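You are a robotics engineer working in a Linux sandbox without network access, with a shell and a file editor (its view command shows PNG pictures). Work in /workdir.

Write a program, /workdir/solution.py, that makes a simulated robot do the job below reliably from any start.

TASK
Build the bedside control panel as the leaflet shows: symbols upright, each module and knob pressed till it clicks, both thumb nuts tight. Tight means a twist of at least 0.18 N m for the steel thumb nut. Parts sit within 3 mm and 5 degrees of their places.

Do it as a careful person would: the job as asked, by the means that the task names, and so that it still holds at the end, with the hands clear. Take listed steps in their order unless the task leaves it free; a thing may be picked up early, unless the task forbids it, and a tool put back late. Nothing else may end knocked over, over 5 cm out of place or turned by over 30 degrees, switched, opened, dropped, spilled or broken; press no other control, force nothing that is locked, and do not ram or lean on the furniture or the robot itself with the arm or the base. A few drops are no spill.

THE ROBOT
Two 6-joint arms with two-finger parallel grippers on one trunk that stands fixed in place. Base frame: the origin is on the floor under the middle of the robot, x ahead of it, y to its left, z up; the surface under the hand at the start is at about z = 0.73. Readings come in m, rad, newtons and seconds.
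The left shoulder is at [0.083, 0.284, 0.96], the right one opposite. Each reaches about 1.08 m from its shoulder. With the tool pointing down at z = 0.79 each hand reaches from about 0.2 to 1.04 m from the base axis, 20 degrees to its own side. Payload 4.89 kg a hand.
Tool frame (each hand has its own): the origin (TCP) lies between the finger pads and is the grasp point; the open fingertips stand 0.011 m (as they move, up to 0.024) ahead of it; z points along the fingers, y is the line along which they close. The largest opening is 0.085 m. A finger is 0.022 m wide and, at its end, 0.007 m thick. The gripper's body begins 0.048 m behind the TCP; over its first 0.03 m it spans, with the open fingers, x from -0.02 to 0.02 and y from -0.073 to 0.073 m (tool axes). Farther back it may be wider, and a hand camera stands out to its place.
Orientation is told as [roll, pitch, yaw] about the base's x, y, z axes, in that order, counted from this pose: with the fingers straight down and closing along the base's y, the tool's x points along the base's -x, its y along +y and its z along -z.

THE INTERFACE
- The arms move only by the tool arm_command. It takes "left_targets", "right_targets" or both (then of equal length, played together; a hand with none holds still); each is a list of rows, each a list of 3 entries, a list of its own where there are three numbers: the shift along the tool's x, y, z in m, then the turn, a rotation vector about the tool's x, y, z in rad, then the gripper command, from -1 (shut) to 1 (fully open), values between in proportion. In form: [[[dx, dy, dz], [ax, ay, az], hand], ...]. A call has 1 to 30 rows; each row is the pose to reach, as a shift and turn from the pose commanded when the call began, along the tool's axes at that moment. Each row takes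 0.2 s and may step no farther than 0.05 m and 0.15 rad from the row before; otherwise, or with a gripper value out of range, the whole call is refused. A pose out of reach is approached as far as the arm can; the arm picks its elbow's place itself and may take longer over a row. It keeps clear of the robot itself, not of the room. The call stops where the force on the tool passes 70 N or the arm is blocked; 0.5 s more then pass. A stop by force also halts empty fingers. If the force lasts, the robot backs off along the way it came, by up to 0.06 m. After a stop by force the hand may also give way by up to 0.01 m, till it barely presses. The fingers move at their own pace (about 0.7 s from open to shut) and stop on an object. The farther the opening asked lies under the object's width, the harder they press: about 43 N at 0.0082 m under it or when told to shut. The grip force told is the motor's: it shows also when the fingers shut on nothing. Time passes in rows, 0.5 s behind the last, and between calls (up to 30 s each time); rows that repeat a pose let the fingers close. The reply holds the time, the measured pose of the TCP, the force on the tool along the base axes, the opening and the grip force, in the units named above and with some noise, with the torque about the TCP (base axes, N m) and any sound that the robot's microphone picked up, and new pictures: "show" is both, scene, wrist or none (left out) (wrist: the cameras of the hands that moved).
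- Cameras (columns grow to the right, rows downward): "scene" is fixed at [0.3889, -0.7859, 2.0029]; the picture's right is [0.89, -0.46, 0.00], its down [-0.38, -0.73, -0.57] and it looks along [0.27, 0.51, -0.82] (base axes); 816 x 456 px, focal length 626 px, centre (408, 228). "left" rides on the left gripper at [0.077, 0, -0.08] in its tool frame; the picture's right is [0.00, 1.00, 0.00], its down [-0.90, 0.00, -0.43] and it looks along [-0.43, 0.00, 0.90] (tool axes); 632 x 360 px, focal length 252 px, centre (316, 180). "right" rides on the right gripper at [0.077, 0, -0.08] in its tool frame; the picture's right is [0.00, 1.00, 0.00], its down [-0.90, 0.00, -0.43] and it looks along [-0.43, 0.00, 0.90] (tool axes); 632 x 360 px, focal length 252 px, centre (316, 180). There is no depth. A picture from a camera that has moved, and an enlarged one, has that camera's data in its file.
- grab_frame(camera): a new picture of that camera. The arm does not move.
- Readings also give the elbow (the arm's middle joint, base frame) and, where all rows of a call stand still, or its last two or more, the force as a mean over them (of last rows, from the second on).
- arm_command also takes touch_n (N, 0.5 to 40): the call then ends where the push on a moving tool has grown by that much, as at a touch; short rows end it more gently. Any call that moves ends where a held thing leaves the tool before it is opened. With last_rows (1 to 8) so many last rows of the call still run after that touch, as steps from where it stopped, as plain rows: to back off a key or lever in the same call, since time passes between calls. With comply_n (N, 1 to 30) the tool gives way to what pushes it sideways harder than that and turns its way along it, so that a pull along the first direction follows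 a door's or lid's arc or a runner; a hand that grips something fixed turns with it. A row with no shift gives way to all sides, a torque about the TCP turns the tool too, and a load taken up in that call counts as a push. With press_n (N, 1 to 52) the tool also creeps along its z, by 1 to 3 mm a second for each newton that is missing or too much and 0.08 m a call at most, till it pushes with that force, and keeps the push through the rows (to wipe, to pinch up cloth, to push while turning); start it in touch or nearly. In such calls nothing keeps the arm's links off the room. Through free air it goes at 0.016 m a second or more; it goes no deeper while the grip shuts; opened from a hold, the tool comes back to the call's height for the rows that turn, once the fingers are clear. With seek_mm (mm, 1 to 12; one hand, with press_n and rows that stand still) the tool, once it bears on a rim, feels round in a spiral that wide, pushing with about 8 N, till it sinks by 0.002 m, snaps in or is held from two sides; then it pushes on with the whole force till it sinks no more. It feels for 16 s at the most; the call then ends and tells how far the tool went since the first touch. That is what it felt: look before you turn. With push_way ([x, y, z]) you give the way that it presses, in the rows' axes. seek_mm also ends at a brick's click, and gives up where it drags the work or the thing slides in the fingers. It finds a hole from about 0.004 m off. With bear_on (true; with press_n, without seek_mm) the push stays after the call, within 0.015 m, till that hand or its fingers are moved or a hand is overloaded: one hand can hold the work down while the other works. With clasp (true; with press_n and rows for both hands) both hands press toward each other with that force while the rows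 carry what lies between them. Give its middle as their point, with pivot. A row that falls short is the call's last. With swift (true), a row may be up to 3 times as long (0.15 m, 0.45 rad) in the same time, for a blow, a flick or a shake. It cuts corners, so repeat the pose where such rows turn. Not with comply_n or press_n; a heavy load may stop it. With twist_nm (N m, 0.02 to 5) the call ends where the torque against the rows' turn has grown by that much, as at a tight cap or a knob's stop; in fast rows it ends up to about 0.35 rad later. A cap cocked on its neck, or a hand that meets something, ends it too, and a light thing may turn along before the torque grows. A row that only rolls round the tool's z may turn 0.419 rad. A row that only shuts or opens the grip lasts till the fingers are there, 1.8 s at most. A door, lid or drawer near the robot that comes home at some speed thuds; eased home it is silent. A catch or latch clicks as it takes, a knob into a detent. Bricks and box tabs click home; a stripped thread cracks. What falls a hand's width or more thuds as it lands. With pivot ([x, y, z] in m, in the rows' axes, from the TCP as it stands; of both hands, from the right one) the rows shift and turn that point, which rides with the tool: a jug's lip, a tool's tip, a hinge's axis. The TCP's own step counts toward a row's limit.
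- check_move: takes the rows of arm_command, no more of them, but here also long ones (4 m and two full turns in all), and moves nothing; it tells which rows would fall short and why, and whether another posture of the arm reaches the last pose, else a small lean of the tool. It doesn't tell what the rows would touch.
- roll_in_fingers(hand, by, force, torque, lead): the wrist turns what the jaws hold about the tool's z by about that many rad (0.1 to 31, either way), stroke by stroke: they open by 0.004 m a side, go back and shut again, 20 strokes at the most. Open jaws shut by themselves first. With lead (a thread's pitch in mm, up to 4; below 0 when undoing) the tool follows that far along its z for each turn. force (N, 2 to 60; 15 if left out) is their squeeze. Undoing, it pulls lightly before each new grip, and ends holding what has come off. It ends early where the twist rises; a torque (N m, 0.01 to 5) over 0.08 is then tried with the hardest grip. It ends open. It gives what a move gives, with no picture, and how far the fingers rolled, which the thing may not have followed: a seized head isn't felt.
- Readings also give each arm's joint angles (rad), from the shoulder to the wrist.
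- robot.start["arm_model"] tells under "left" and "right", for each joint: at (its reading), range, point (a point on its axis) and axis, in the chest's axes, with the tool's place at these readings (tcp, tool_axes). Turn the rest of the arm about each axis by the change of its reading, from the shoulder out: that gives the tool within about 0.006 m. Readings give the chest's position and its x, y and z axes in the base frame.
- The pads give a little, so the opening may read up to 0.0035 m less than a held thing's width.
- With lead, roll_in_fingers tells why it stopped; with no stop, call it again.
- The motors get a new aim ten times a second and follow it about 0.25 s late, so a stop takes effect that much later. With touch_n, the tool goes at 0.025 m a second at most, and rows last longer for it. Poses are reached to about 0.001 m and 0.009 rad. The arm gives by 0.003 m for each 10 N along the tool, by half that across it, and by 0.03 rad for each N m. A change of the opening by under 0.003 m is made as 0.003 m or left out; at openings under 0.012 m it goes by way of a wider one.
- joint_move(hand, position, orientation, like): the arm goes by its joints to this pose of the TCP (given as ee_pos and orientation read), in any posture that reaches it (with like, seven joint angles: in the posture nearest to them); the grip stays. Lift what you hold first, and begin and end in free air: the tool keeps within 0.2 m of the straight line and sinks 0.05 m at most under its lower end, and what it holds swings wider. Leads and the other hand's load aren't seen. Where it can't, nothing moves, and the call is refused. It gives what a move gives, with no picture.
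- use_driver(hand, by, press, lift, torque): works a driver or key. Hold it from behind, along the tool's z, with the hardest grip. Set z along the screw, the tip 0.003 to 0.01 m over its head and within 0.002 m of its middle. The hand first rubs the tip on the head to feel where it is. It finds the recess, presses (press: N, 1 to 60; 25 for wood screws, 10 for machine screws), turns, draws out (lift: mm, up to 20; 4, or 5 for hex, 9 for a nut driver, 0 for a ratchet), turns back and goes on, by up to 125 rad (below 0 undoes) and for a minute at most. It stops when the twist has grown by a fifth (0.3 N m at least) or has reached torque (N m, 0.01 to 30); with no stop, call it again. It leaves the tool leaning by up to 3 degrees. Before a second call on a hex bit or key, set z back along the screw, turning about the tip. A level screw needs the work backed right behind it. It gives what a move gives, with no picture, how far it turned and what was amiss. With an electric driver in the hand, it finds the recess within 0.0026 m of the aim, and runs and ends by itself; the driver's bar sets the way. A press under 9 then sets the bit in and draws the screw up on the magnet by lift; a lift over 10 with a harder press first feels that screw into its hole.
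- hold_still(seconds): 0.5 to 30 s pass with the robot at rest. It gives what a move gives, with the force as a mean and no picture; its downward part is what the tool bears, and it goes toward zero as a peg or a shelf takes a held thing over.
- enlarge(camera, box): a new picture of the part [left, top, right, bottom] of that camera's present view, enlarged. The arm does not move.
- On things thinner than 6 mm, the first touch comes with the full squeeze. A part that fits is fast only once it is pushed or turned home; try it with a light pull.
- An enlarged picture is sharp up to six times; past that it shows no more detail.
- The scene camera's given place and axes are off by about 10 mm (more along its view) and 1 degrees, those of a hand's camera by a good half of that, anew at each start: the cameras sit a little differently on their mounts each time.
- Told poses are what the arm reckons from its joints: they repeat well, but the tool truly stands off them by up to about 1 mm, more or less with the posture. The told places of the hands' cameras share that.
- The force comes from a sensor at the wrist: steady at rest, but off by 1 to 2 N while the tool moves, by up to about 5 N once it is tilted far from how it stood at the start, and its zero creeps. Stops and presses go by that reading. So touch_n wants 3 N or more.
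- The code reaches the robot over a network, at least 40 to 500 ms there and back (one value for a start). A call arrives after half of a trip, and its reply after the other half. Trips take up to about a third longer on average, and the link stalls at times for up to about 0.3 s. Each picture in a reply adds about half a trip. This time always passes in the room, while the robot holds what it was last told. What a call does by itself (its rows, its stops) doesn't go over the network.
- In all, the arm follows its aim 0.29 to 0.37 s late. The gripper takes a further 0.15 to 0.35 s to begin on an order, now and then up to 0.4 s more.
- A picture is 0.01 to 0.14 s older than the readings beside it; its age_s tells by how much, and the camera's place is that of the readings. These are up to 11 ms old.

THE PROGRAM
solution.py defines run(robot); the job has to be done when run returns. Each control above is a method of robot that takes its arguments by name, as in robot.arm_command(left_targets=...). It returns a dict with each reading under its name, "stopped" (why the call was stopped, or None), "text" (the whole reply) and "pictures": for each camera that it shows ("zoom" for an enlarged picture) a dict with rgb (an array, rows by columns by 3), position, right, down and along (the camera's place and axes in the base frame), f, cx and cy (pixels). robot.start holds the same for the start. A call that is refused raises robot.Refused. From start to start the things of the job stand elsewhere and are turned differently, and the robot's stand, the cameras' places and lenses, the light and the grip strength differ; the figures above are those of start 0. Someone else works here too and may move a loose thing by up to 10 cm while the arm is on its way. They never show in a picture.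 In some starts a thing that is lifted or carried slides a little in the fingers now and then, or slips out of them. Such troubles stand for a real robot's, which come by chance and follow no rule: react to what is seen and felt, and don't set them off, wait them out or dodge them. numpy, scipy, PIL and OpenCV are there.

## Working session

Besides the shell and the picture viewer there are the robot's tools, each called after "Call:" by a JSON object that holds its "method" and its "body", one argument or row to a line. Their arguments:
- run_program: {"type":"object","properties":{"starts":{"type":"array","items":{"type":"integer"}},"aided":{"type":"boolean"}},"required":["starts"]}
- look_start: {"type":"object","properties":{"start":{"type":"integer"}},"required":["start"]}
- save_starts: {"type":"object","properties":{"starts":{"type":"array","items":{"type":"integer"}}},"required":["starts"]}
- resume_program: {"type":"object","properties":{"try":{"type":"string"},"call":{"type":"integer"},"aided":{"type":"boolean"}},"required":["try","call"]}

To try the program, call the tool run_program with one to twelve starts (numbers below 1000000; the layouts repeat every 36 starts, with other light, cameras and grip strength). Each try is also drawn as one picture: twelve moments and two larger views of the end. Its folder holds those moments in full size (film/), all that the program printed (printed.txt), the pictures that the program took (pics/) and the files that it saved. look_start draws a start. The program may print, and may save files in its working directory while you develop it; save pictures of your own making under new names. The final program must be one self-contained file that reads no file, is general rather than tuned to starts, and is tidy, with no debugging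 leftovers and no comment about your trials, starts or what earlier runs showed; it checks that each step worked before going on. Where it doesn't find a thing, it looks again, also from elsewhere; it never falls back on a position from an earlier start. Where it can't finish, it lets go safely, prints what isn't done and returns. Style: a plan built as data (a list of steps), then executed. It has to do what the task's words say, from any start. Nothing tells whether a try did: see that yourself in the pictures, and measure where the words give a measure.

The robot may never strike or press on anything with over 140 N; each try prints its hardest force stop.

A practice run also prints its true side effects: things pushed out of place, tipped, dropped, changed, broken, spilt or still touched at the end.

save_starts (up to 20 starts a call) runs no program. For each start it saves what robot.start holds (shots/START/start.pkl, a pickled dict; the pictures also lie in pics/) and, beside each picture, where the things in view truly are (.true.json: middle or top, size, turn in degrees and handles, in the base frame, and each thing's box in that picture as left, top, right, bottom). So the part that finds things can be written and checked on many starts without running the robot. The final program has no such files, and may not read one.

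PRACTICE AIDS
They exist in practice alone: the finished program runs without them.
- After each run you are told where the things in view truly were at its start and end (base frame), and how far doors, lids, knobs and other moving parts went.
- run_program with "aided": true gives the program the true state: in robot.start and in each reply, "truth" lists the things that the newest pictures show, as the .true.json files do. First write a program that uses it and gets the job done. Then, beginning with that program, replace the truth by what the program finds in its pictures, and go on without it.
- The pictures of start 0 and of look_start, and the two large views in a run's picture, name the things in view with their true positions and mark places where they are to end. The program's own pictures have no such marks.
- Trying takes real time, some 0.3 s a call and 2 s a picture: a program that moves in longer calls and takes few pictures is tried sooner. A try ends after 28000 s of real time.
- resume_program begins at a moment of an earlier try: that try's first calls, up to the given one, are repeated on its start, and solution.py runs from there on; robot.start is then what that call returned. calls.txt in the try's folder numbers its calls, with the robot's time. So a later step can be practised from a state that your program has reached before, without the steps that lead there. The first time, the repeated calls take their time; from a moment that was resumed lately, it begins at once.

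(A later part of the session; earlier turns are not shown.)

```bash
cd /workdir; sed -n 420,860p src/main.py
```

```text
        steps, score = grid * span[free] * scale, -0.03 * (grid ** 2).sum(1)
        found = edges_in(views, shape, T, screens)
        for e in found:
            rates = e.rates(axes)[:, free]
            moves = rates @ steps.T
            reach = int(abs(moves).max()) + 2
            contrast = e.contrast(reach)
            match = contrast / (contrast + 2 * Edges.FAINT)
            cell = max(1, int(np.median(abs(rates) @ span[free]) * scale / 3))
            match = cv2.blur(cv2.dilate(match, np.ones((1, cell | 1))), (cell | 1, 1))
            hits = np.take_along_axis(match, np.rint(2 * (moves + reach)).astype(int), 1)
            score += e.weights @ hits / sum(f.weights.sum() for f in found)
        step = np.zeros(6)
        step[free] = steps[score.argmax()]
        T = nudged(T, step, axes)
    return T


def robust_step(rates, offsets, weights, moved, spread):
    """The step that best removes the offsets, outliers aside, while keeping moved + step near zero."""
    step = np.zeros(len(moved))
    for _ in range(3):
        trust = 2 * weights / (1 + ((offsets - rates @ step) / spread) ** 2)
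        step = np.linalg.solve(rates.T * trust @ rates + np.eye(len(moved)), rates.T @ (trust * offsets) - moved)
    return step


def settle(shape, T, views, give, axes=np.eye(3), screens=()):
    """Fits the pose to the nearest edges, held to T by `give`. Returns it and its support, from 0 to 1."""
    start, moved, support = T, np.zeros(6), 0.0
    for reach in (3, 2, 2):
        found = edges_in(views, shape, T, screens)
        if not found:
            return start, 0.0
        offsets, clear = np.hstack([e.nearest(reach) for e in found])
        weights = np.concatenate([e.weights for e in found])
        support = np.average(clear * (abs(offsets) < 1.2), weights=weights)
        moved += robust_step(np.vstack([e.rates(axes) for e in found]) * give, offsets, weights * clear, moved, reach / 3)
        T = nudged(start, moved * give, axes)
    return T, support


def align(shape, T, views, span, slack=0.0, axes=np.eye(3), screens=()):
    return settle(shape, search(shape, T, views, span, axes, screens), views, span + slack, axes, screens)


def pin_down(shape, T, view):
    """Fits a big shape in a single view, whose camera may sit well off its told place."""
    ray = unit(T[:3, 3] - view.told[:3, 3])
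    fits = [align(shape, shifted(T, ray * depth * MM), [view], extents((20, 0), (20, 0), (0, 4)), extents((0, 1), (0, 1), (5, 0)))
            for depth in range(-40, 41, 4)]
    return max(fits, key=lambda fit: fit[1])


def calibrate(shape, T, views):
    """Fits the views' shared camera mount together with the shape's pose; returns that pose and its support."""
    pinned = [(view, own) for view in views for own, support in [pin_down(shape, T, view)] if support > 0.7]
    if len(pinned) < 3:
        return T, 0.0
    mount = views[0].mount
    give = np.r_[extents((50, 0.02), (50, 0.02), (5, 10)), extents((3, 0.4), (3, 0.4), (8, 0.4))]
    found = [Edges(view, shape, own) for view, own in pinned]
    for spread in (20, 6, 2, 1, 0.7, 0.5):
        if spread < 1:
            found = edges_in(views, shape, T, ()) or found
        offsets, clear = np.hstack([e.nearest(2) for e in found])

        def model(x):
            return np.concatenate([e.offsets(nudged(T, x[:6]), mount + x[6:]) for e in found])

        now = model(np.zeros(12))
        rates = np.column_stack([model(x) - now for x in np.diag(give) / 1000]) * 1000
        step = give * robust_step(rates, offsets - now, clear, np.r_[np.zeros(6), mount] / give, spread)
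        T, mount[:] = nudged(T, step[:6]), mount + step[6:]
    return settle(shape, T, views, give[:6])


# ---------------------------------------------------------------- finding things

class Grid:
    """Square cells over a part of the table; rows run along x, columns along y."""

    def __init__(self, low, high, cell):
        self.low, self.cell = np.array(low[:2], float), cell
        self.shape = tuple(np.ceil((np.array(high[:2]) - self.low) / cell).astype(int))

    def index(self, points):
        return np.rint((points[..., :2] - self.low) / self.cell).astype(int)

    def place(self, index):
        return self.low + self.cell * np.asarray(index)

    def outline(self, points):
        """The points' convex outline, as OpenCV draws it."""
        return cv2.convexHull(self.index(points)[:, ::-1].astype(np.int32))

    def points(self, z, every=1):
        flat = self.place(np.stack(np.mgrid[:self.shape[0]:every, :self.shape[1]:every], -1))
        return np.dstack([flat, np.full(flat.shape[:2], z)])


def edge_field(views, grid, z):
    """The views' edges laid onto the level plane z, where those at that height agree, as doubled directions."""
    field, total = np.zeros((*grid.shape, 2), np.float32), np.zeros(grid.shape, np.float32)
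    coarse = grid.points(z, 4)
    for view in views:
        camera = view.camera()
        weight = (camera[2, 3] - z) ** 2 / ((coarse - camera[:3, 3]) ** 2).sum(2) ** 2
        usable = weight > 0.05 * weight.max()
        usable[usable] = view.sees(coarse[usable])
        weight = cv2.erode((weight * usable).astype(np.float32), None)
        if not weight.any():
            continue
        left, top, width, height = cv2.boundingRect((weight > 0).astype(np.uint8))
        window = np.s_[4 * top:4 * (top + height), 4 * left:4 * (left + width)]
        size = total[window].shape[::-1]
        weight = cv2.resize(weight[top:top + height, left:left + width], size)
        lens = np.array([[view.focal, 0, view.centre[0]], [0, view.focal, view.centre[1]], [0, 0, 1]])
        plane = np.column_stack([Y * grid.cell, X * grid.cell, coarse[top, left] - camera[:3, 3]])
        flat = cv2.warpPerspective(view.pixels, lens @ camera[:3, :3].T @ plane, size,
                                   flags=cv2.INTER_LINEAR | cv2.WARP_INVERSE_MAP, borderMode=cv2.BORDER_REPLICATE)
        flat = cv2.GaussianBlur(flat, (0, 0), 0.6)
        dx, dy = cv2.Sobel(flat, -1, 0, 1, scale=1 / 8), cv2.Sobel(flat, -1, 1, 0, scale=1 / 8)
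        xx, yy, xy = (np.einsum('ijk,ijk->ij', a, b) / 3 for a, b in ((dx, dx), (dy, dy), (dx, dy)))
        field[window] += np.dstack([xx - yy, 2 * xy]) * (weight / (xx + yy + Edges.FAINT ** 2))[..., None]
        total[window] += weight
    return cv2.GaussianBlur(field / np.maximum(total, 0.1)[..., None], (0, 0), 0.7)


class Scan:
    """How well the top edges of a shape that rests at `rest` match the views, cell by cell, at the best yaw."""

    def __init__(self, shape, rest, yaws, views, grid):
        self.shape, self.rest, self.grid = shape, rest, grid
        R = rest[:3, :3]
        points, tangents, _ = shape.edges_from(R.T @ [0.01, 0.02, 50])
        points, tangents = points @ R.T, tangents @ R.T
        alike = (abs(points[:, 2, None] - points[:, 2]) < 2 * MM) & (abs(tangents[:, 2]) < 0.5)
        top = alike[(alike.sum(1) * (1 + points[:, 2])).argmax()]
        points, tangents = points[top], tangents[top]
        field = cv2.split(edge_field(views, grid, rest[2, 3] + points[:, 2].mean()))
        half = int(np.linalg.norm(points[:, :2], axis=1).max() / grid.cell) + 2
        self.score, self.yaw = np.zeros(grid.shape, np.float32), np.zeros(grid.shape, np.float32)
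        along_x = abs(tangents[:, 0]) > abs(tangents[:, 1])

        def match(points, tangents, yaw):
            cells = tuple(np.rint(points @ turn(yaw * Z).T / grid.cell).astype(int).T[:2] + half)
            doubled = 2 * (np.arctan2(tangents[:, 1], tangents[:, 0]) + yaw)
            total = 0
            for channel, weights in zip(field, (-np.cos(doubled), -np.sin(doubled))):
                kernel = np.zeros((2 * half + 1,) * 2, np.float32)
                np.add.at(kernel, cells, weights / len(points))
                total = total + cv2.filter2D(channel, -1, kernel, borderType=cv2.BORDER_CONSTANT)
            return np.maximum(total, 0)

        for yaw in np.radians(yaws):
            score = np.sqrt(match(points[along_x], tangents[along_x], yaw) * match(points[~along_x], tangents[~along_x], yaw))
            self.yaw[score > self.score] = yaw
            self.score = np.maximum(self.score, score)

    def best(self, allowed=True):
        """The best score among the allowed cells, and the pose that has it."""
        score = self.score * allowed
        peak = np.unravel_index(score.argmax(), score.shape)
        return score[peak], pose(turn(self.yaw[peak] * Z) @ self.rest[:3, :3], [*self.grid.place(peak), self.rest[2, 3]])


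def nearest_views(views, T, count=4):
    seeing = [v for v in views if v.sees(T[None, :3, 3])[0]]
    return sorted(seeing, key=lambda v: np.linalg.norm(v.told[:3, 3] - T[:3, 3]) / v.focal)[:count]


def table_colour(view, T, floor):
    ring = np.array([[*(T[:2, 3] + r * (turn(a * DEG * Z) @ X)[:2]), floor] for a in range(0, 360, 10) for r in (0.04, 0.05, 0.07)])
    ring = ring[view.sees(ring)]
    if len(ring) < 8:
        return None
    colours = view.sample(view.project(ring)[None])[0] + 1
    level = colours.sum(1)
    return colours[abs(level / np.sort(level)[len(level) * 2 // 3] - 1) < 0.12].mean(0)


def top_colours(shape, T, views, tables):
    """For each uppermost face: whether it is a module's black body, and its colour against the table's."""
    up = np.rint(T[2, :3])
    boxes = shape.boxes[:2]
    levels = boxes[:, 0] @ up + boxes[:, 1] @ abs(up)
    spread = np.array(list(itertools.product(np.linspace(-0.7, 0.7, 6), repeat=3))) * (1 - abs(up)) + up
    found = []
    for i in np.flatnonzero(levels > levels.max() - 2 * MM):
        points = carry(T, boxes[i, 0] + np.unique(spread, axis=0) * boxes[i, 1])
        seen = [(v, table, points[v.sees(points)]) for v, table in zip(views, tables) if table is not None]
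        colours = [np.median(v.sample(v.project(p)[None])[0] + 1, 0) / table for v, table, p in seen if len(p) > 5]
        if colours:
            found.append((i < len(boxes) - 1, np.median(np.log(colours), 0)))
    return found


def colour_misfit(seen, expected):
    off = seen - expected
    return math.hypot(off.mean() / 0.12, np.linalg.norm(off - off.mean()) / 0.06)


def print_match(kind, T, views):
    """How well the part's face shows this kind's print, from -1 to 1; None if no view shows the face."""
    half = kind.sort.half
    reach = half[0] * 0.68 if kind.sort.round else half[0] - 2 * MM
    x, y = np.mgrid[-reach:reach:0.6 * MM, -20 * MM:20 * MM:0.6 * MM].reshape(2, -1)
    wanted = abs(y) < reach if kind.sort.round else np.hypot(x, y) > (12 * MM if kind.sort is DIALS else -1)
    face = np.column_stack([x, y, np.full(len(x), half[2])])[wanted]
    points = carry(T, face)
    sharpness = [v.focal * (T[:3, 2] @ ray) / (ray @ ray) for v in views for ray in [v.told[:3, 3] - points[0]]]
    for i in np.argsort(sharpness)[::-1]:
        seen = views[i].sees(points)
        if sharpness[i] > 400 and seen.mean() > 0.7 and T[:3, 2] @ unit(views[i].told[:3, 3] - points[0]) > 0.35:
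            shade = views[i].sample(views[i].project(points[seen])[None])[0].mean(1)
            return float(unit(shade - shade.mean()) @ unit(kind.ink_at(face[seen]) - kind.ink_at(face[seen]).mean()))
    return None


class Part:
    """A loose part: where it lies, and how badly each kind that it could be fits its looks."""
    FLIPS = [np.diag([*signs, 1.0]) for signs in ((1, 1, 1), (-1, -1, 1), (1, -1, -1), (-1, 1, -1))]

    def __init__(self, kind, T):
        self.kind, self.T, self.misfit = kind, T, {kind: 0.0}
        self.support, self.legible = 1.0, False

    @property
    def sort(self):
        return self.kind.sort

    @property
    def shape(self):
        return self.kind.sort.shape

    def read(self, views, floor):
        """Decides from colours, print and outline what the part is and which way round it lies."""
        kinds = [k for k in SMALL_KINDS if k.sort.half[0] == self.sort.half[0]]
        tables = [table_colour(v, self.T, floor) for v in views]
        give = extents((2, 0.1), (2, 0.1), (0.3, 0.1 if self.sort.round and abs(self.T[2, 2]) > 0.5 else 4))
        readings = []
        for sort, flip in itertools.product(dict.fromkeys(k.sort for k in kinds), self.FLIPS):
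            T = sort.rested(self.T @ flip, floor)
            if T[2, 2] < -0.5 and sort.round or flip is self.FLIPS[1] and sort.round:
                continue
            T, support = settle(sort.shape, T, views, give)
            colours = top_colours(sort.shape, T, views, tables)
            for kind in (k for k in kinds if k.sort is sort):
                match = print_match(kind, T, views) if kind.ink is not None else None
                misfit = sum(colour_misfit(c, BLACK if is_body else kind.colour) for is_body, c in colours)
                misfit += 15 * (1 - support) + (0 if match is None else 10 * (0.3 - match))
                readings.append((misfit, kind, T, support, kind.ink is None or (match or 0) > 0.4))
        self.misfit = {kind: min(r[0] for r in readings if r[1] is kind) for kind in kinds}
        _, self.kind, self.T, self.support, self.legible = min(readings, key=lambda r: r[0])


# The ways in which parts come to rest: a kind that stands for its like, its tilt, and the yaws to try.
LYING, ON_END = turn(-90 * DEG * Y), turn(90 * DEG * X)
RESTS = [(MASTER, LYING, 180), (MASTER, np.eye(3), 180), (MASTER, ON_END, 180), (SOCKET, np.eye(3), 180),
         (SOCKET, LYING, 180), (SOCKET, ON_END, 180), (BLACK_KNOB, np.eye(3), 1), (BLACK_KNOB, LYING, 180)]


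def find_parts(views, grid, allowed, floor):
    """The small parts that the views show on the allowed cells."""
    scans = [Scan(kind.sort.shape, kind.sort.rested(pose(R), floor), range(0, yaws, 10), views, grid) for kind, R, yaws in RESTS]
    allowed, parts = allowed.astype(np.uint8), []
    for _ in range(80):
        score, T = max((scan.best(allowed) for scan in scans), key=lambda found: found[0])
        if score < 0.28:
            break
        centre = tuple(int(i) for i in grid.index(T[:3, 3])[::-1])
        around = cv2.circle(np.zeros_like(allowed), centre, int(16 * MM / grid.cell), 1, -1) & allowed
        near, tried = nearest_views(views, T), []
        for scan, (kind, _, yaws) in zip(scans, RESTS):
            rival, T = scan.best(around)
            if rival > 0.55 * score:
                T, support = align(scan.shape, T, near, extents((3, 0), (3, 0), (0, 8 * (yaws > 1))))
                if support > 0.5:
                    tried.append(Part(kind, T))
                    tried[-1].read(near, floor)
        part = min(tried, key=lambda p: p.misfit[p.kind], default=None)
        if part and part.support > 0.6 and part.misfit[part.kind] < 14:
            parts.append(part)
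            cv2.fillConvexPoly(allowed, grid.outline(carry(part.T, CORNERS * (part.sort.half + 14 * MM))), 0)
        cv2.circle(allowed, centre, int(8 * MM / grid.cell), 0, -1)
    return parts


# ---------------------------------------------------------------- the arms

class Trouble(Exception):
    """Something went otherwise than planned; things `near` that point may have moved."""

    def __init__(self, what, near=None):
        super().__init__(what)
        self.near = None if near is None else np.array(near[:3, 3])


class Stuck(Exception):
    """The work cannot go on."""


Posture = namedtuple('Posture', 'stretch roll bulk')


class Arm:
    """One arm: its readings, its reach, and its moves and pictures."""
    MAX_STRETCH, MAX_ROLL = 0.808, 2.95
    BALL = np.vstack([np.eye(3), -np.eye(3), unit(CORNERS)])

    def __init__(self, robot, side):
        self.robot, self.side = robot, side
        self.sign = 1 if side == 'right' else -1
        self.root = np.add(robot.start['chest position'], robot.start['arm_model'][side]['point'][0])
        self.rest = pose(DOWN, (0.45, -0.42 * self.sign, 1.0))
        self.mount, self.floor, self.opening = np.zeros(6), TABLE_HEIGHT, MAX_OPENING
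        self.load, self.load_pose, self.load_width = None, None, None
        self._note(robot.start)

    def _note(self, reply):
        roll, pitch, yaw = reply[self.side + '_orientation']
        self.T = pose(turn(yaw * Z) @ turn(pitch * Y) @ turn(roll * X) @ DOWN, reply[self.side + '_ee_pos'])
        self.width, self.twist = reply[self.side + '_width'], reply[self.side + '_torque'][2]
        self.stopped = reply.get('stopped')
        self.clicked = any(sound in str(reply.get('heard')) for sound in ('snap', 'click'))

    def posture(self, T):
        """The arm with its tool at T, or None where that is out of reach."""
        along = T[:3, 2]
        wrist = T[:3, 3] - TOOL_LENGTH * along - self.root
        radius = math.hypot(wrist[0], wrist[1])
        if radius < 0.2:
            return None
        pan = math.atan2(wrist[1], wrist[0]) - self.sign * math.asin(WRIST_OFFSET / radius)
        ahead, aside = np.array([math.cos(pan), math.sin(pan), 0]), np.array([-math.sin(pan), math.cos(pan), 0])
        link = unit(np.cross(along, aside))
        knee = wrist - WRIST_LINK * link
        stretch = math.hypot(knee @ ahead, knee[2])
        roll = self.sign * math.atan2(np.cross(T[:3, 0], link) @ along, -link @ T[:3, 0])
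        if not 0.24 < stretch < self.MAX_STRETCH or abs(roll) > self.MAX_ROLL or abs(pan) > 1.05 or abs(along @ aside) > 0.9:
            return None
        forearm_end = knee - self.sign * WRIST_OFFSET * aside
        joints = np.array([wrist, (wrist + knee) / 2, knee, (knee + forearm_end) / 2, forearm_end]) + self.root
        return Posture(stretch, roll, (joints[:, None] + 0.06 * self.BALL).reshape(-1, 3))

    def points(self, opening=None):
        """The hand and its load, in the tool frame."""
        hand = hand_points(round((self.load_width if self.load else opening or self.opening) / MM))
        return np.vstack([hand, carry(self.load_pose, self.load.sort.skin)]) if self.load else hand

    def aloft(self, T, points=None):
        """T, raised until hand and load clear all the low things on the table."""
        lowest = ((self.points() if points is None else points) @ T[2, :3]).min() + T[2, 3]
        return shifted(T, Z * max(0, self.floor + TRAVEL_HEIGHT - lowest))

    def command(self, rows, **options):
        grip = float(np.clip(2 * self.opening / MAX_OPENING - 1, -1, 1))
        rows = [[[float(v) for v in shift], [float(v) for v in spin], grip] for shift, spin in rows]
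        try:
            self._note(self.robot.arm_command(**{self.side + '_targets': rows}, **options))
        except self.robot.Refused as refusal:
            raise Trouble(f'a move was refused ({refusal})')
        if self.load and self.width < self.load_width - 4 * MM:
            name, self.load = self.load.kind.name, None
            raise Trouble(f'the {name} slipped out of the fingers', self.T)

    def row(self, T):
        relative = inverse(self.T) @ T
        return relative[:3, 3], turn_vector(relative)

    def follow(self, poses, repeats=3):
        """Moves through close-set poses in free air, as fast as the rows allow."""
        poses = list(poses)
        goal = poses[-1]
        while poses:
            rows, last = [], (np.zeros(3), np.zeros(3))
            while poses and len(rows) < 28 and np.linalg.norm(last[1]) < 2.8:
                row = self.row(poses.pop(0))
                while poses:
                    farther = self.row(poses[0])
                    if np.linalg.norm(farther[0] - last[0]) > 0.048 or np.linalg.norm(farther[1] - last[1]) > 0.145:
                        break
                    row, _ = farther, poses.pop(0)
                rows.append(last := row)
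            self.command(rows + [last] * (not poses))
            if self.stopped:
                raise Trouble(f'the {self.side} arm was stopped ({self.stopped})', self.T)
        distance, angle = gap(self.T, goal)
        if repeats and 6 * MM < distance < 0.04:  # a push leaves the arm's aim behind its pose
            self.follow(glide(self.T, goal, False), repeats - 1)
        elif distance > 0.015 or angle > 0.08:
            raise Trouble(f'the {self.side} arm fell short')

    def go(self, T):
        self.follow(glide(self.T, T, False))

    def lift(self):
        """Straight up to the travelling height."""
        above = self.aloft(self.T)
        if above[2, 3] > self.T[2, 3] + 3 * MM:
            self.go(above)

    def lower(self, T, touch):
        """Sideways to above T, then down to it unless it touches before; returns how far above T it ends."""
        drop = max(self.T[2, 3] - T[2, 3], MM)
        slow = min(drop, 10 * MM)
        heights = [*np.linspace(drop, slow, min(18, int((drop - slow) / 0.005) + 1)), *np.linspace(slow, 0, 8)[1:], 0]
        self.command([self.row(shifted(T, Z * h)) for h in heights], touch_n=touch)
        return self.T[2, 3] - T[2, 3]

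    def press(self, force, seek=None):
        """Pushes straight down; tells whether something clicked."""
        options = {'seek_mm': seek} if seek else {}
        self.command([(np.zeros(3), np.zeros(3))] * (3 if seek else 10), press_n=force,
                     push_way=(-self.T[2, :3]).tolist(), **options)
        return self.clicked

    def set_opening(self, opening):
        self.opening = opening
        self.command([(np.zeros(3), np.zeros(3))])

    def let_go(self):
        part, self.load = self.load, None
        part.T = self.T @ self.load_pose
        self.set_opening(self.load_width + 8 * MM)
        return part

    def look(self, at=None, zoom=1):
        """A new picture, if asked enlarged around a point."""
        if zoom == 1:
            picture = self.robot.grab_frame(camera=self.side)['pictures'][self.side]
        else:
            whole = self.robot.start['pictures'][self.side]
            size = np.array(whole['rgb'].shape[1::-1])
            ray = carry(inverse(self.T), at) - CAMERA_AT
            pixel = size / 2 + whole['f'] * np.array([ray[1], ray @ np.cross(CAMERA_LOOKS, Y)]) / (ray @ CAMERA_LOOKS)
            corner = np.clip(pixel - size / zoom / 2, 0, size - size / zoom)
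            picture = self.robot.enlarge(camera=self.side, box=[*corner.tolist(), *(corner + size / zoom).tolist()])['pictures']['zoom']
        return View(picture, self.mount, [(self.T, finger_boxes(max(self.width, 0)) + [[0], [1.5 * MM]])])
```

```bash
cd /workdir; sed -n 860,1280p src/main.py
```

```text
    def load_screen(self):
        return [(self.T @ self.load_pose, self.load.shape.boxes + [[0], [1.5 * MM]])] if self.load else []


# ---------------------------------------------------------------- the room

class Room:
    """What is known to stand on the table."""

    def __init__(self):
        self.floor = TABLE_HEIGHT
        self.table = self.leaflet = self.base = None
        self.panel = BASE
        self.loose, self.fitted = [], []

    def seat(self, step, yaw=0):
        return self.base @ pose(turn(yaw * DEG * Z), step.seat)

    def fit(self, step):
        self.fitted.append(step)
        if step.kind.sort.module:
            self.panel = self.panel.joined(step.kind.sort.shape, step.seat)

    def things(self, without=()):
        """Shapes and poses of all that stands here, but for the parts and shapes in `without`."""
        found = [(LEAFLET, self.leaflet), (self.panel, self.base)]
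        found += [(step.kind.sort.shape, self.seat(step)) for step in self.fitted if not step.kind.sort.module]
        found += [(part.shape, part.T) for part in self.loose if part not in without]
        return [(shape, T) for shape, T in found if T is not None and shape not in without]

    def screens(self, around, without=()):
        return [(T, shape.boxes) for shape, T in self.things(without)
                if shape is not LEAFLET and gap(T, around)[0] < 0.25]

    def on_table(self, points, margin):
        return (abs(carry(inverse(self.table), points)[..., :2]) < np.array([0.4, 0.575]) - margin).all(-1)


class Relief:
    """The room as a height map, to tell where an arm has room."""
    GRID = Grid((-0.1, -0.9), (1.5, 0.9), 2 * MM)

    def __init__(self, room, without=()):
        self.heights = np.zeros(self.GRID.shape, np.float32)
        boxes = [carry(T, corners) for shape, T in room.things(without) for corners in shape.corners()]
        if room.table is not None:
            boxes.append(carry(room.table, [0, 0.875, 0] + CORNERS * [0.9, 0.19, 2]))  # the wall at the table's left
        for corners in sorted(boxes, key=lambda c: c[:, 2].max()):
            cv2.fillConvexPoly(self.heights, self.GRID.outline(corners), float(corners[:, 2].max() - room.floor))
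        self.tight = cv2.dilate(self.heights, cv2.getStructuringElement(cv2.MORPH_ELLIPSE, (5, 5))) + 0.5 * MM
        self.ample = cv2.dilate(self.tight, cv2.getStructuringElement(cv2.MORPH_ELLIPSE, (9, 9)))
        self.ample[self.ample > 2 * MM] += 4 * MM

    def cells(self, points):
        return tuple(np.clip(self.GRID.index(points), 0, np.array(self.GRID.shape) - 1).T)

    def strain(self, arm, T, points):
        """How awkward this tool pose is; infinite where it is out of reach or meets something."""
        posture = arm.posture(T)
        if posture is None:
            return math.inf
        points = np.vstack([carry(T, points), posture.bulk])
        cells, heights = self.cells(points), points[:, 2] - arm.floor
        other_hand = arm.rest[:3, 3] * [1, -1, 1]
        beside = (np.linalg.norm(points[:, :2] - other_hand[:2], axis=1) < 0.13) & (points[:, 2] > other_hand[2] - 0.05)
        if (heights < self.tight[cells]).any() or beside.any():
            return math.inf
        return (1.5 * (heights < self.ample[cells]).any() + 30 * max(0, posture.stretch - 0.77)
                + 2 * max(0, abs(posture.roll) - 2.6))

    def strain_down(self, arm, T, points):
        """The same for a pose that is reached straight from above."""
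        strain = self.strain(arm, T, points)
        return strain if strain < math.inf and arm.posture(arm.aloft(T, points)) else math.inf

    def clearance(self, points):
        return cv2.distanceTransform((self.heights < 2 * MM).astype(np.uint8), cv2.DIST_L2, 3)[self.cells(points)] * self.GRID.cell

    def route(self, arm, goal, points):
        """Close-set poses from the arm's pose to the goal, clear of everything; None if none is found."""
        def leg(start, end):
            for long_way in (False, True):
                poses = [arm.aloft(T, points) for T in glide(start, end, long_way)]
                if all(self.strain(arm, T, points) < math.inf for T in poses[2:]):
                    return poses
            return None

        poses = leg(arm.T, goal)
        middle = (arm.T[:3, 3] + goal[:3, 3]) / 2
        for x, yaw in itertools.product((0.12, 0.25), (0, 90, -90, 150, -150)):
            if poses:
                break
            via = pose(turn(yaw * DEG * Z) @ DOWN, (max(middle[0] - x, 0.48), np.clip(middle[1], -0.35, 0.3), arm.floor + 0.15))
            first = leg(arm.T, via)
            second = first and leg(via, goal)
            poses = second and first + second
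        return poses


# ---------------------------------------------------------------- grips

# `hold` is the tool's pose in the part's frame; `up` is the part's axis that is to point up afterwards.
Grip = namedtuple('Grip', 'cost arm hold width up')
SPARE_OPENING = 10 * MM


def tool_hold(tips, along, closing, width):
    return pose(np.column_stack([np.cross(closing, along), closing, along]), tips - fingertip(width) * along)


def upright_holds(sort):
    """The ways to hold an upright part for fitting it."""
    width = 2 * sort.half[1]
    return [(tool_hold(sort.tips * Z, -Z, turn(yaw * DEG * Z) @ Y, width), width)
            for yaw in range(0, 360, 20 if sort.round else 180)]


def carrying_holds(part):
    """The ways to hold a small part so that it can be set down again, as it lies or tipped by a quarter turn."""
    half, up = part.sort.half, np.rint(part.T[2, :3])
    closings = [sign * axis for axis in np.eye(3) if not axis @ up for sign in (1, -1)]
    if part.sort.round and up[2]:
        closings = [turn(yaw * DEG * Z) @ Y for yaw in range(0, 360, 30)]
    for closing, lean in itertools.product(closings, np.arange(-60, 61, 7.5)):
        along = turn(lean * DEG * closing) @ -up
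        width = 2 * (half[1] if part.sort.round and not closing[2] else abs(closing) @ half)
        for new_up in (up, np.cross(closing, up), np.cross(up, closing)):
            if along @ new_up < -0.49 and not (part.sort.round and up[2] > 0 and new_up[2] < 0.5):
                finger = 11 * MM * np.cross(closing, along)
                depth = min((np.linalg.norm(half * u) - abs(finger @ u) - 3 * MM) / -(along @ u) for u in (up, new_up))
                if depth > -4 * MM:
                    yield tool_hold(min(depth, 6 * MM) * along, along, closing, width), width, new_up


def effort(arm, T):
    distance, angle = gap(arm.T, T)
    return 0.3 * distance + 0.15 * angle


def resting_poses(sort, up, at, floor):
    """A part's poses at this spot with that axis up."""
    level = unit(np.cross(up, Z if abs(up[2]) < 0.5 else X))
    R = np.array([level, np.cross(up, level), up])
    return [sort.rested(pose(turn(yaw * DEG * Z) @ R, at), floor) for yaw in range(0, 360, 20)]


# ---------------------------------------------------------------- the work

Step = namedtuple('Step', 'action kind seat')


class Worker:
    ATTEMPTS = 12

    def __init__(self, robot):
        self.robot, self.room = robot, Room()
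        self.arms = [Arm(robot, side) for side in HANDS]
        self.todo = []
        self.carried_to = None  # the step whose part was last taken toward its seat

    # ---- moving

    def use(self, arm):
        """Clears the way for this arm by resting the other one."""
        other = next(a for a in self.arms if a is not arm)
        if gap(other.T, other.rest)[0] > 0.03:
            self.travel(other, other.rest, rest_other=False)

    def travel(self, arm, goal, opening=None, rest_other=True):
        """Goes to the goal, or to the travelling height above it."""
        if rest_other:
            self.use(arm)
        arm.lift()
        points = np.vstack([arm.points(), arm.points(opening)])
        poses = Relief(self.room).route(arm, arm.aloft(goal, arm.points(opening)), points)
        if not poses:
            raise Trouble(f'no clear way for the {arm.side} arm')
        arm.opening = opening or arm.opening
        arm.follow(poses)

    def hover(self, arm, step, hold, opening=None):
        """Goes above the step's seat with this hold on its part, and measures the base; returns the part's seat."""
        for _ in range(3):
            points = hand_points(round((opening or arm.load_width) / MM))
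            cost, yaw = self.best_seat(arm, step, self.seat_relief(), hold, points)
            if cost == math.inf:
                break
            self.travel(arm, self.room.seat(step, yaw) @ hold, opening)
            if self.measure_base(arm):
                return self.room.seat(step, yaw)
        raise Trouble(f'the seat of the {step.kind.name} is out of reach')

    # ---- looking

    def look_from(self, arm, T):
        """A view from T, drawn back toward the robot as far as the reach needs."""
        relief = Relief(self.room)
        for back in np.arange(0, 0.2, 0.02):
            if relief.strain(arm, shifted(T, -X * back), arm.points(MAX_OPENING)) < 1:
                self.travel(arm, shifted(T, -X * back), MAX_OPENING)
                return [arm.look()]
        return []

    def look_around(self, arm, target, tilts, distance):
        """Views of a point at about these tilts from the vertical, from sides as different as can be reached."""
        relief, taken, views = Relief(self.room), [], []
        opening = None if arm.load else MAX_OPENING
        for wanted in tilts:
            options = []
            for yaw, tilt, away in itertools.product(range(0, 360, 20), range(0, 61, 12), (distance, distance + 0.07)):
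                R = turn(yaw * DEG * Z) @ turn((CAMERA_TILT - tilt) * DEG * Y) @ DOWN
                T = arm.aloft(pose(R, target - R @ (away * CAMERA_LOOKS + CAMERA_AT)))
                novelty = min([gap(T, other)[1] for other in taken] + [1.6])
                cost = abs(tilt - wanted) / 20 + 10 * (away - distance) - 1.5 * novelty + effort(arm, T)
                options.append((cost + relief.strain(arm, T, arm.points(opening)), T))
            cost, T = min(options, key=lambda option: option[0])
            if cost < math.inf:
                self.travel(arm, T, opening)
                taken.append(T)
                views.append(arm.look())
                views[-1].screens += arm.load_screen()
        return views

    def sweep(self, arm, rows):
        """Views of this arm's side of the table, row by row: (x, lean in degrees)."""
        columns = [0.37, 0.1] if arm.side == 'left' else [-0.4, -0.1]
        return [view for i, (x, lean) in enumerate(rows) for y in columns[::(-1) ** i]
                for view in self.look_from(arm, pose(turn(lean * DEG * Y) @ DOWN, (x, y, 1.0)))]

    def sweep_table(self, arm):
        near = self.room.table[0, 3] - 0.4
        return self.sweep(arm, [(max(near + 0.17, 0.42), 0), (near + 0.34, -5), (near + 0.49, -14)])

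    def locate(self, shape, views, yaws, cell, allowed=lambda points: True):
        """The best match of a big flat shape anywhere ahead of the robot."""
        grid = Grid((0.15, -0.75), (1.35, 0.7), cell)
        scan = Scan(shape, pose(at=Z * self.room.floor), yaws, views, grid)
        return scan.best(allowed(grid.points(self.room.floor)))[1]

    def find_base(self, views):
        room = self.room
        T = self.locate(room.panel, views, range(0, 360, 3), 3 * MM, lambda points: room.on_table(points, 0.06))
        found = [align(room.panel, T @ flip, nearest_views(views, T), extents((8, 0), (8, 0), (0, 3)), extents((0, 0.02), (0, 0.02), (3, 0)))
                 for flip in Part.FLIPS[:2]]
        T, support = max(found, key=lambda f: f[1])
        if support < 0.4:
            raise Trouble('the base is not to be seen')
        room.base = T

    def find_leaflet(self, views):
        room = self.room
        behind = lambda points: (abs(carry(inverse(room.table), points)[..., :2] - [0.28, 0]) < [0.08, 0.25]).all(-1)
        T = self.locate(LEAFLET, views, np.arange(-15, 16, 1.5), 4 * MM, behind)
        T, _ = align(SHEET, T @ SHEET_ON_LEAFLET, views, extents((20, 0), (60, 0), (0, 4)), extents((0, 0.1), (0, 0.1), (1, 0)))
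        room.leaflet = T @ inverse(SHEET_ON_LEAFLET)

    def find_plate(self, views):
        room = self.room
        clear = lambda points: room.on_table(points, 0.04) & (np.linalg.norm(points - room.base[:3, 3], axis=-1) > 0.14)
        T = self.locate(PLATE, views, range(0, 180, 2), 3 * MM, clear)
        T, support = align(PLATE, T, nearest_views(views, T), extents((6, 0), (6, 0), (0, 2)), extents((0, 0.02), (0, 0.02), (1, 0)))
        if support > 0.6:
            room.loose.append(Part(FACE_PLATE, T))

    def take_stock(self, views, around=None):
        """Drops the known parts that these views don't bear out, and adds those that are new."""
        room = self.room
        for part in list(room.loose):
            near = nearest_views(views, part.T)
            if near and (around is None or np.linalg.norm(part.T[:2, 3] - around[:2]) < 0.15 + part.sort.half[0]):
                T, support = align(part.shape, part.T, near, extents((4, 0), (4, 0), (0, 0 if part.sort.round else 6)),
                                   extents((0, 0.02), (0, 0.02), (0.5, 0.02)), screens=room.screens(part.T, [part]))
                part.T = T
                if support < 0.62:
                    room.loose.remove(part)
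        wanted = [step.kind for step in self.todo]
        if FACE_PLATE in wanted and not any(p.kind is FACE_PLATE for p in room.loose + [a.load for a in self.arms if a.load]):
            self.find_plate(views)
        middle, half = (room.table[:2, 3], [0.4, 0.575]) if around is None else (around[:2], 0.17)
        grid = Grid(middle - half, middle + half, 1.8 * MM)
        points = grid.points(room.floor)
        allowed = room.on_table(points, 0.012) & (Relief(room).clearance(points).T > 9 * MM)
        for shape, T in room.things():
            if shape is PLATE:
                allowed &= (abs(carry(inverse(T), points)[..., :2]) > [0.14, 0.08]).any(-1)
        room.loose += find_parts(views, grid, allowed, room.floor)

    def survey(self):
        """Finds table, leaflet and base, calibrates both cameras on the base, and finds the parts."""
        room, (left, right) = self.room, self.arms
        views = {arm: self.sweep(arm, [(0.46, CAMERA_TILT)]) for arm in (left, right)}
        room.table = self.locate(TABLE, views[left] + views[right], range(-6, 7), 5 * MM)
        for arm in (right, left):
            views[arm] += self.sweep_table(arm)
        self.find_leaflet(views[left] + views[right])
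        self.find_base(views[right])
        for arm in (left, right):
            close = self.look_around(arm, room.base[:3, 3] + FRAME_TOP * MM * Z, (24, 0, 48, 0, 48), 0.22)
            T, support = calibrate(room.panel, room.base, close)
            if support < 0.75:
                raise Trouble(f'the {arm.side} camera could not be calibrated on the base')
            room.base, arm.floor = T, T[2, 3]
            views[arm] += close
        room.floor = (left.floor + right.floor) / 2
        views = views[left] + views[right]
        room.table = self.locate(TABLE, views, range(-6, 7), 4 * MM)
        self.find_leaflet(views)
        self.take_stock(views)

    def search_table(self):
        self.take_stock([view for arm in self.arms for view in self.sweep_table(arm)])

    def look_again(self, arm, point):
        point = np.array([*point[:2], self.room.floor])
        self.take_stock(self.look_around(arm, point, (12, 24, 12), 0.3), point)

    def find(self, kind):
        """The loose part that is to serve as this kind; all kinds still to fit share out the parts by their looks."""
        wanted = [step.kind for step in self.todo if step.kind]
        for searched in (False, True):
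            loose = self.room.loose
            misfits = np.array([[part.misfit.get(k, 1e3) for k in wanted] for part in loose]).reshape(-1, len(wanted))
            mine = [loose[i] for i, j in zip(*linear_sum_assignment(np.minimum(misfits, 20))) if wanted[j] is kind and misfits[i, j] < 20]
            if mine:
                return min(mine, key=lambda part: min(effort(arm, part.T) for arm in self.arms) - 2 * part.T[2, 2])
            if not searched:
                self.search_table()
        raise Trouble(f'the {kind.name} is not to be seen')

    def inspect(self, arm, part):
        """Measures and reads a part from just above; tells whether it lies as was thought."""
        before, kind = part.T, part.kind
        small = kind is not FACE_PLATE
        view = arm.look(part.T[:3, 3], 2 if small else 1)
        view.screens += self.room.screens(part.T, [part])
        spin = 0 if part.sort.round and abs(part.T[2, 2]) > 0.5 else 10 if small else 3
        part.T, part.support = align(part.shape, part.sort.rested(part.T, arm.floor), [view], extents((7, 0), (7, 0), (0, spin)),
                                     extents((0, 0.02), (0, 0.02), (0.3, 0.02)))
        if small and part.support > 0.45:
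            part.read([view], arm.floor)
        if part.support < 0.6:
            self.room.loose.remove(part)
            raise Trouble(f'the {kind.name} is no longer where it was', before)
        distance, angle = gap(before, part.T)
        return part.kind is kind and distance < 6 * MM and angle < 8 * DEG

    def measure_load(self, arm):
        """Measures how the load sits in the fingers; it can have slid or swung between the pads."""
        part, T = arm.load, arm.T @ arm.load_pose
        view = arm.look(T[:3, 3], 1 if part.kind is FACE_PLATE else 2.2)
        slack = extents((0, 0.4), (0.3, 0), (0, 0.02 if part.sort.round else 0.6))
        for reach, swing in ((3, 2), (10, 15), (14, 35)):
            found, support = align(part.shape, T, [view], extents((reach, 0), (0, swing), (reach, 0)), slack, arm.T[:3, :3])
            if support > 0.6:
                arm.load_pose = inverse(arm.T) @ found
                return view
        raise Trouble(f'the {part.kind.name} is not to be made out in the fingers')

    def check_print(self, arm, view):
        """Makes sure that no other symbol, and no upside-down one, fits the held module's face clearly better."""
        part, T = arm.load, arm.T @ arm.load_pose
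        own = print_match(part.kind, T, [view]) or 0
        for kind, flip in itertools.product(part.misfit, Part.FLIPS[:2]):
            if (print_match(kind, T @ flip, [view]) or 0) > max(own + 0.2, 0.5):
                raise Trouble(f'the part in the fingers is not an upright {part.kind.name}')

    def sits(self, arm, step):
        """Looks from above whether the step's part is on its seat, or no more than a push or a thread above it."""
        sort, seat = step.kind.sort, self.room.seat(step)
        view = arm.look(seat[:3, 3], 1 if sort is PLATES else 2)
        view.screens += [(self.room.base, self.room.panel.boxes - [[0], [MM]])]
        T, support = align(sort.shape, shifted(seat, Z * sort.rim / 3), [view], extents((1, 0), (1, 0), (sort.rim / MM / 2, 0)),
                           extents((0, 0.5), (0, 0.5), (0, 0 if sort.round else 1)))
        if sort.module:
            return (print_match(step.kind, T, [view]) or 0) > 0.35
        return support > (0.72 if sort is PLATES else 0.55)

    def already_on(self, step):
        """If the step's part was left on its seat by an earlier attempt, returns the arm that is now above it."""
        for grip in self.seat_grips(step)[:1] if self.carried_to is step else ():
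            self.hover(grip.arm, step, grip.hold, grip.width + SPARE_OPENING)
            if self.sits(grip.arm, step):
                return grip.arm
        return None

    def measure_base(self, arm):
        """Measures the base from above a seat; tells whether it stands as was thought."""
        room, before = self.room, self.room.base
        view = arm.look()
        view.screens += arm.load_screen() + room.screens(room.base, [room.panel])
        T, support = align(room.panel, pose(before[:3, :3], [*before[:2, 3], arm.floor]), [view], extents((6, 0), (6, 0), (0, 3)),
                           extents((0, 0.02), (0, 0.02), (0.3, 0)))
        if support > 0.6:
            room.base = T
        else:
            self.find_base(self.look_around(arm, before[:3, 3], (12, 24), 0.33))
        return support > 0.6 and gap(before, T)[0] < 6 * MM

    # ---- choosing grips and spots

    def seat_relief(self):
        return Relief(self.room, [self.room.panel])

    def best_seat(self, arm, step, relief, hold, points):
        """The least awkward of the step's like seats for this hold, and its cost."""
        seats = [self.room.seat(step, yaw) for yaw in step.kind.turns]
        costs = [relief.strain_down(arm, T @ hold, points) + effort(arm, T @ hold) / 10 for T in seats]
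        return min(costs), step.kind.turns[int(np.argmin(costs))]

    def seat_grips(self, step, relief=None):
        """The grips with which this step's seat is in reach, the easiest first."""
        relief = relief or self.seat_relief()
        grips = [Grip(self.best_seat(arm, step, relief, hold, hand_points(round((width + SPARE_OPENING) / MM)))[0], arm, hold, width, Z)
                 for arm, (hold, width) in itertools.product(self.arms, upright_holds(step.kind.sort)[:2])]
        return sorted((grip for grip in grips if grip.cost < math.inf), key=lambda grip: grip.cost)

    def seats_within(self, limit, shift=np.zeros(3)):
        """Whether all the seats still to fill can be reached at less than this cost, were the base shifted."""
        room, base = self.room, self.room.base
        relief = Relief(room, [room.panel, *room.loose])
```

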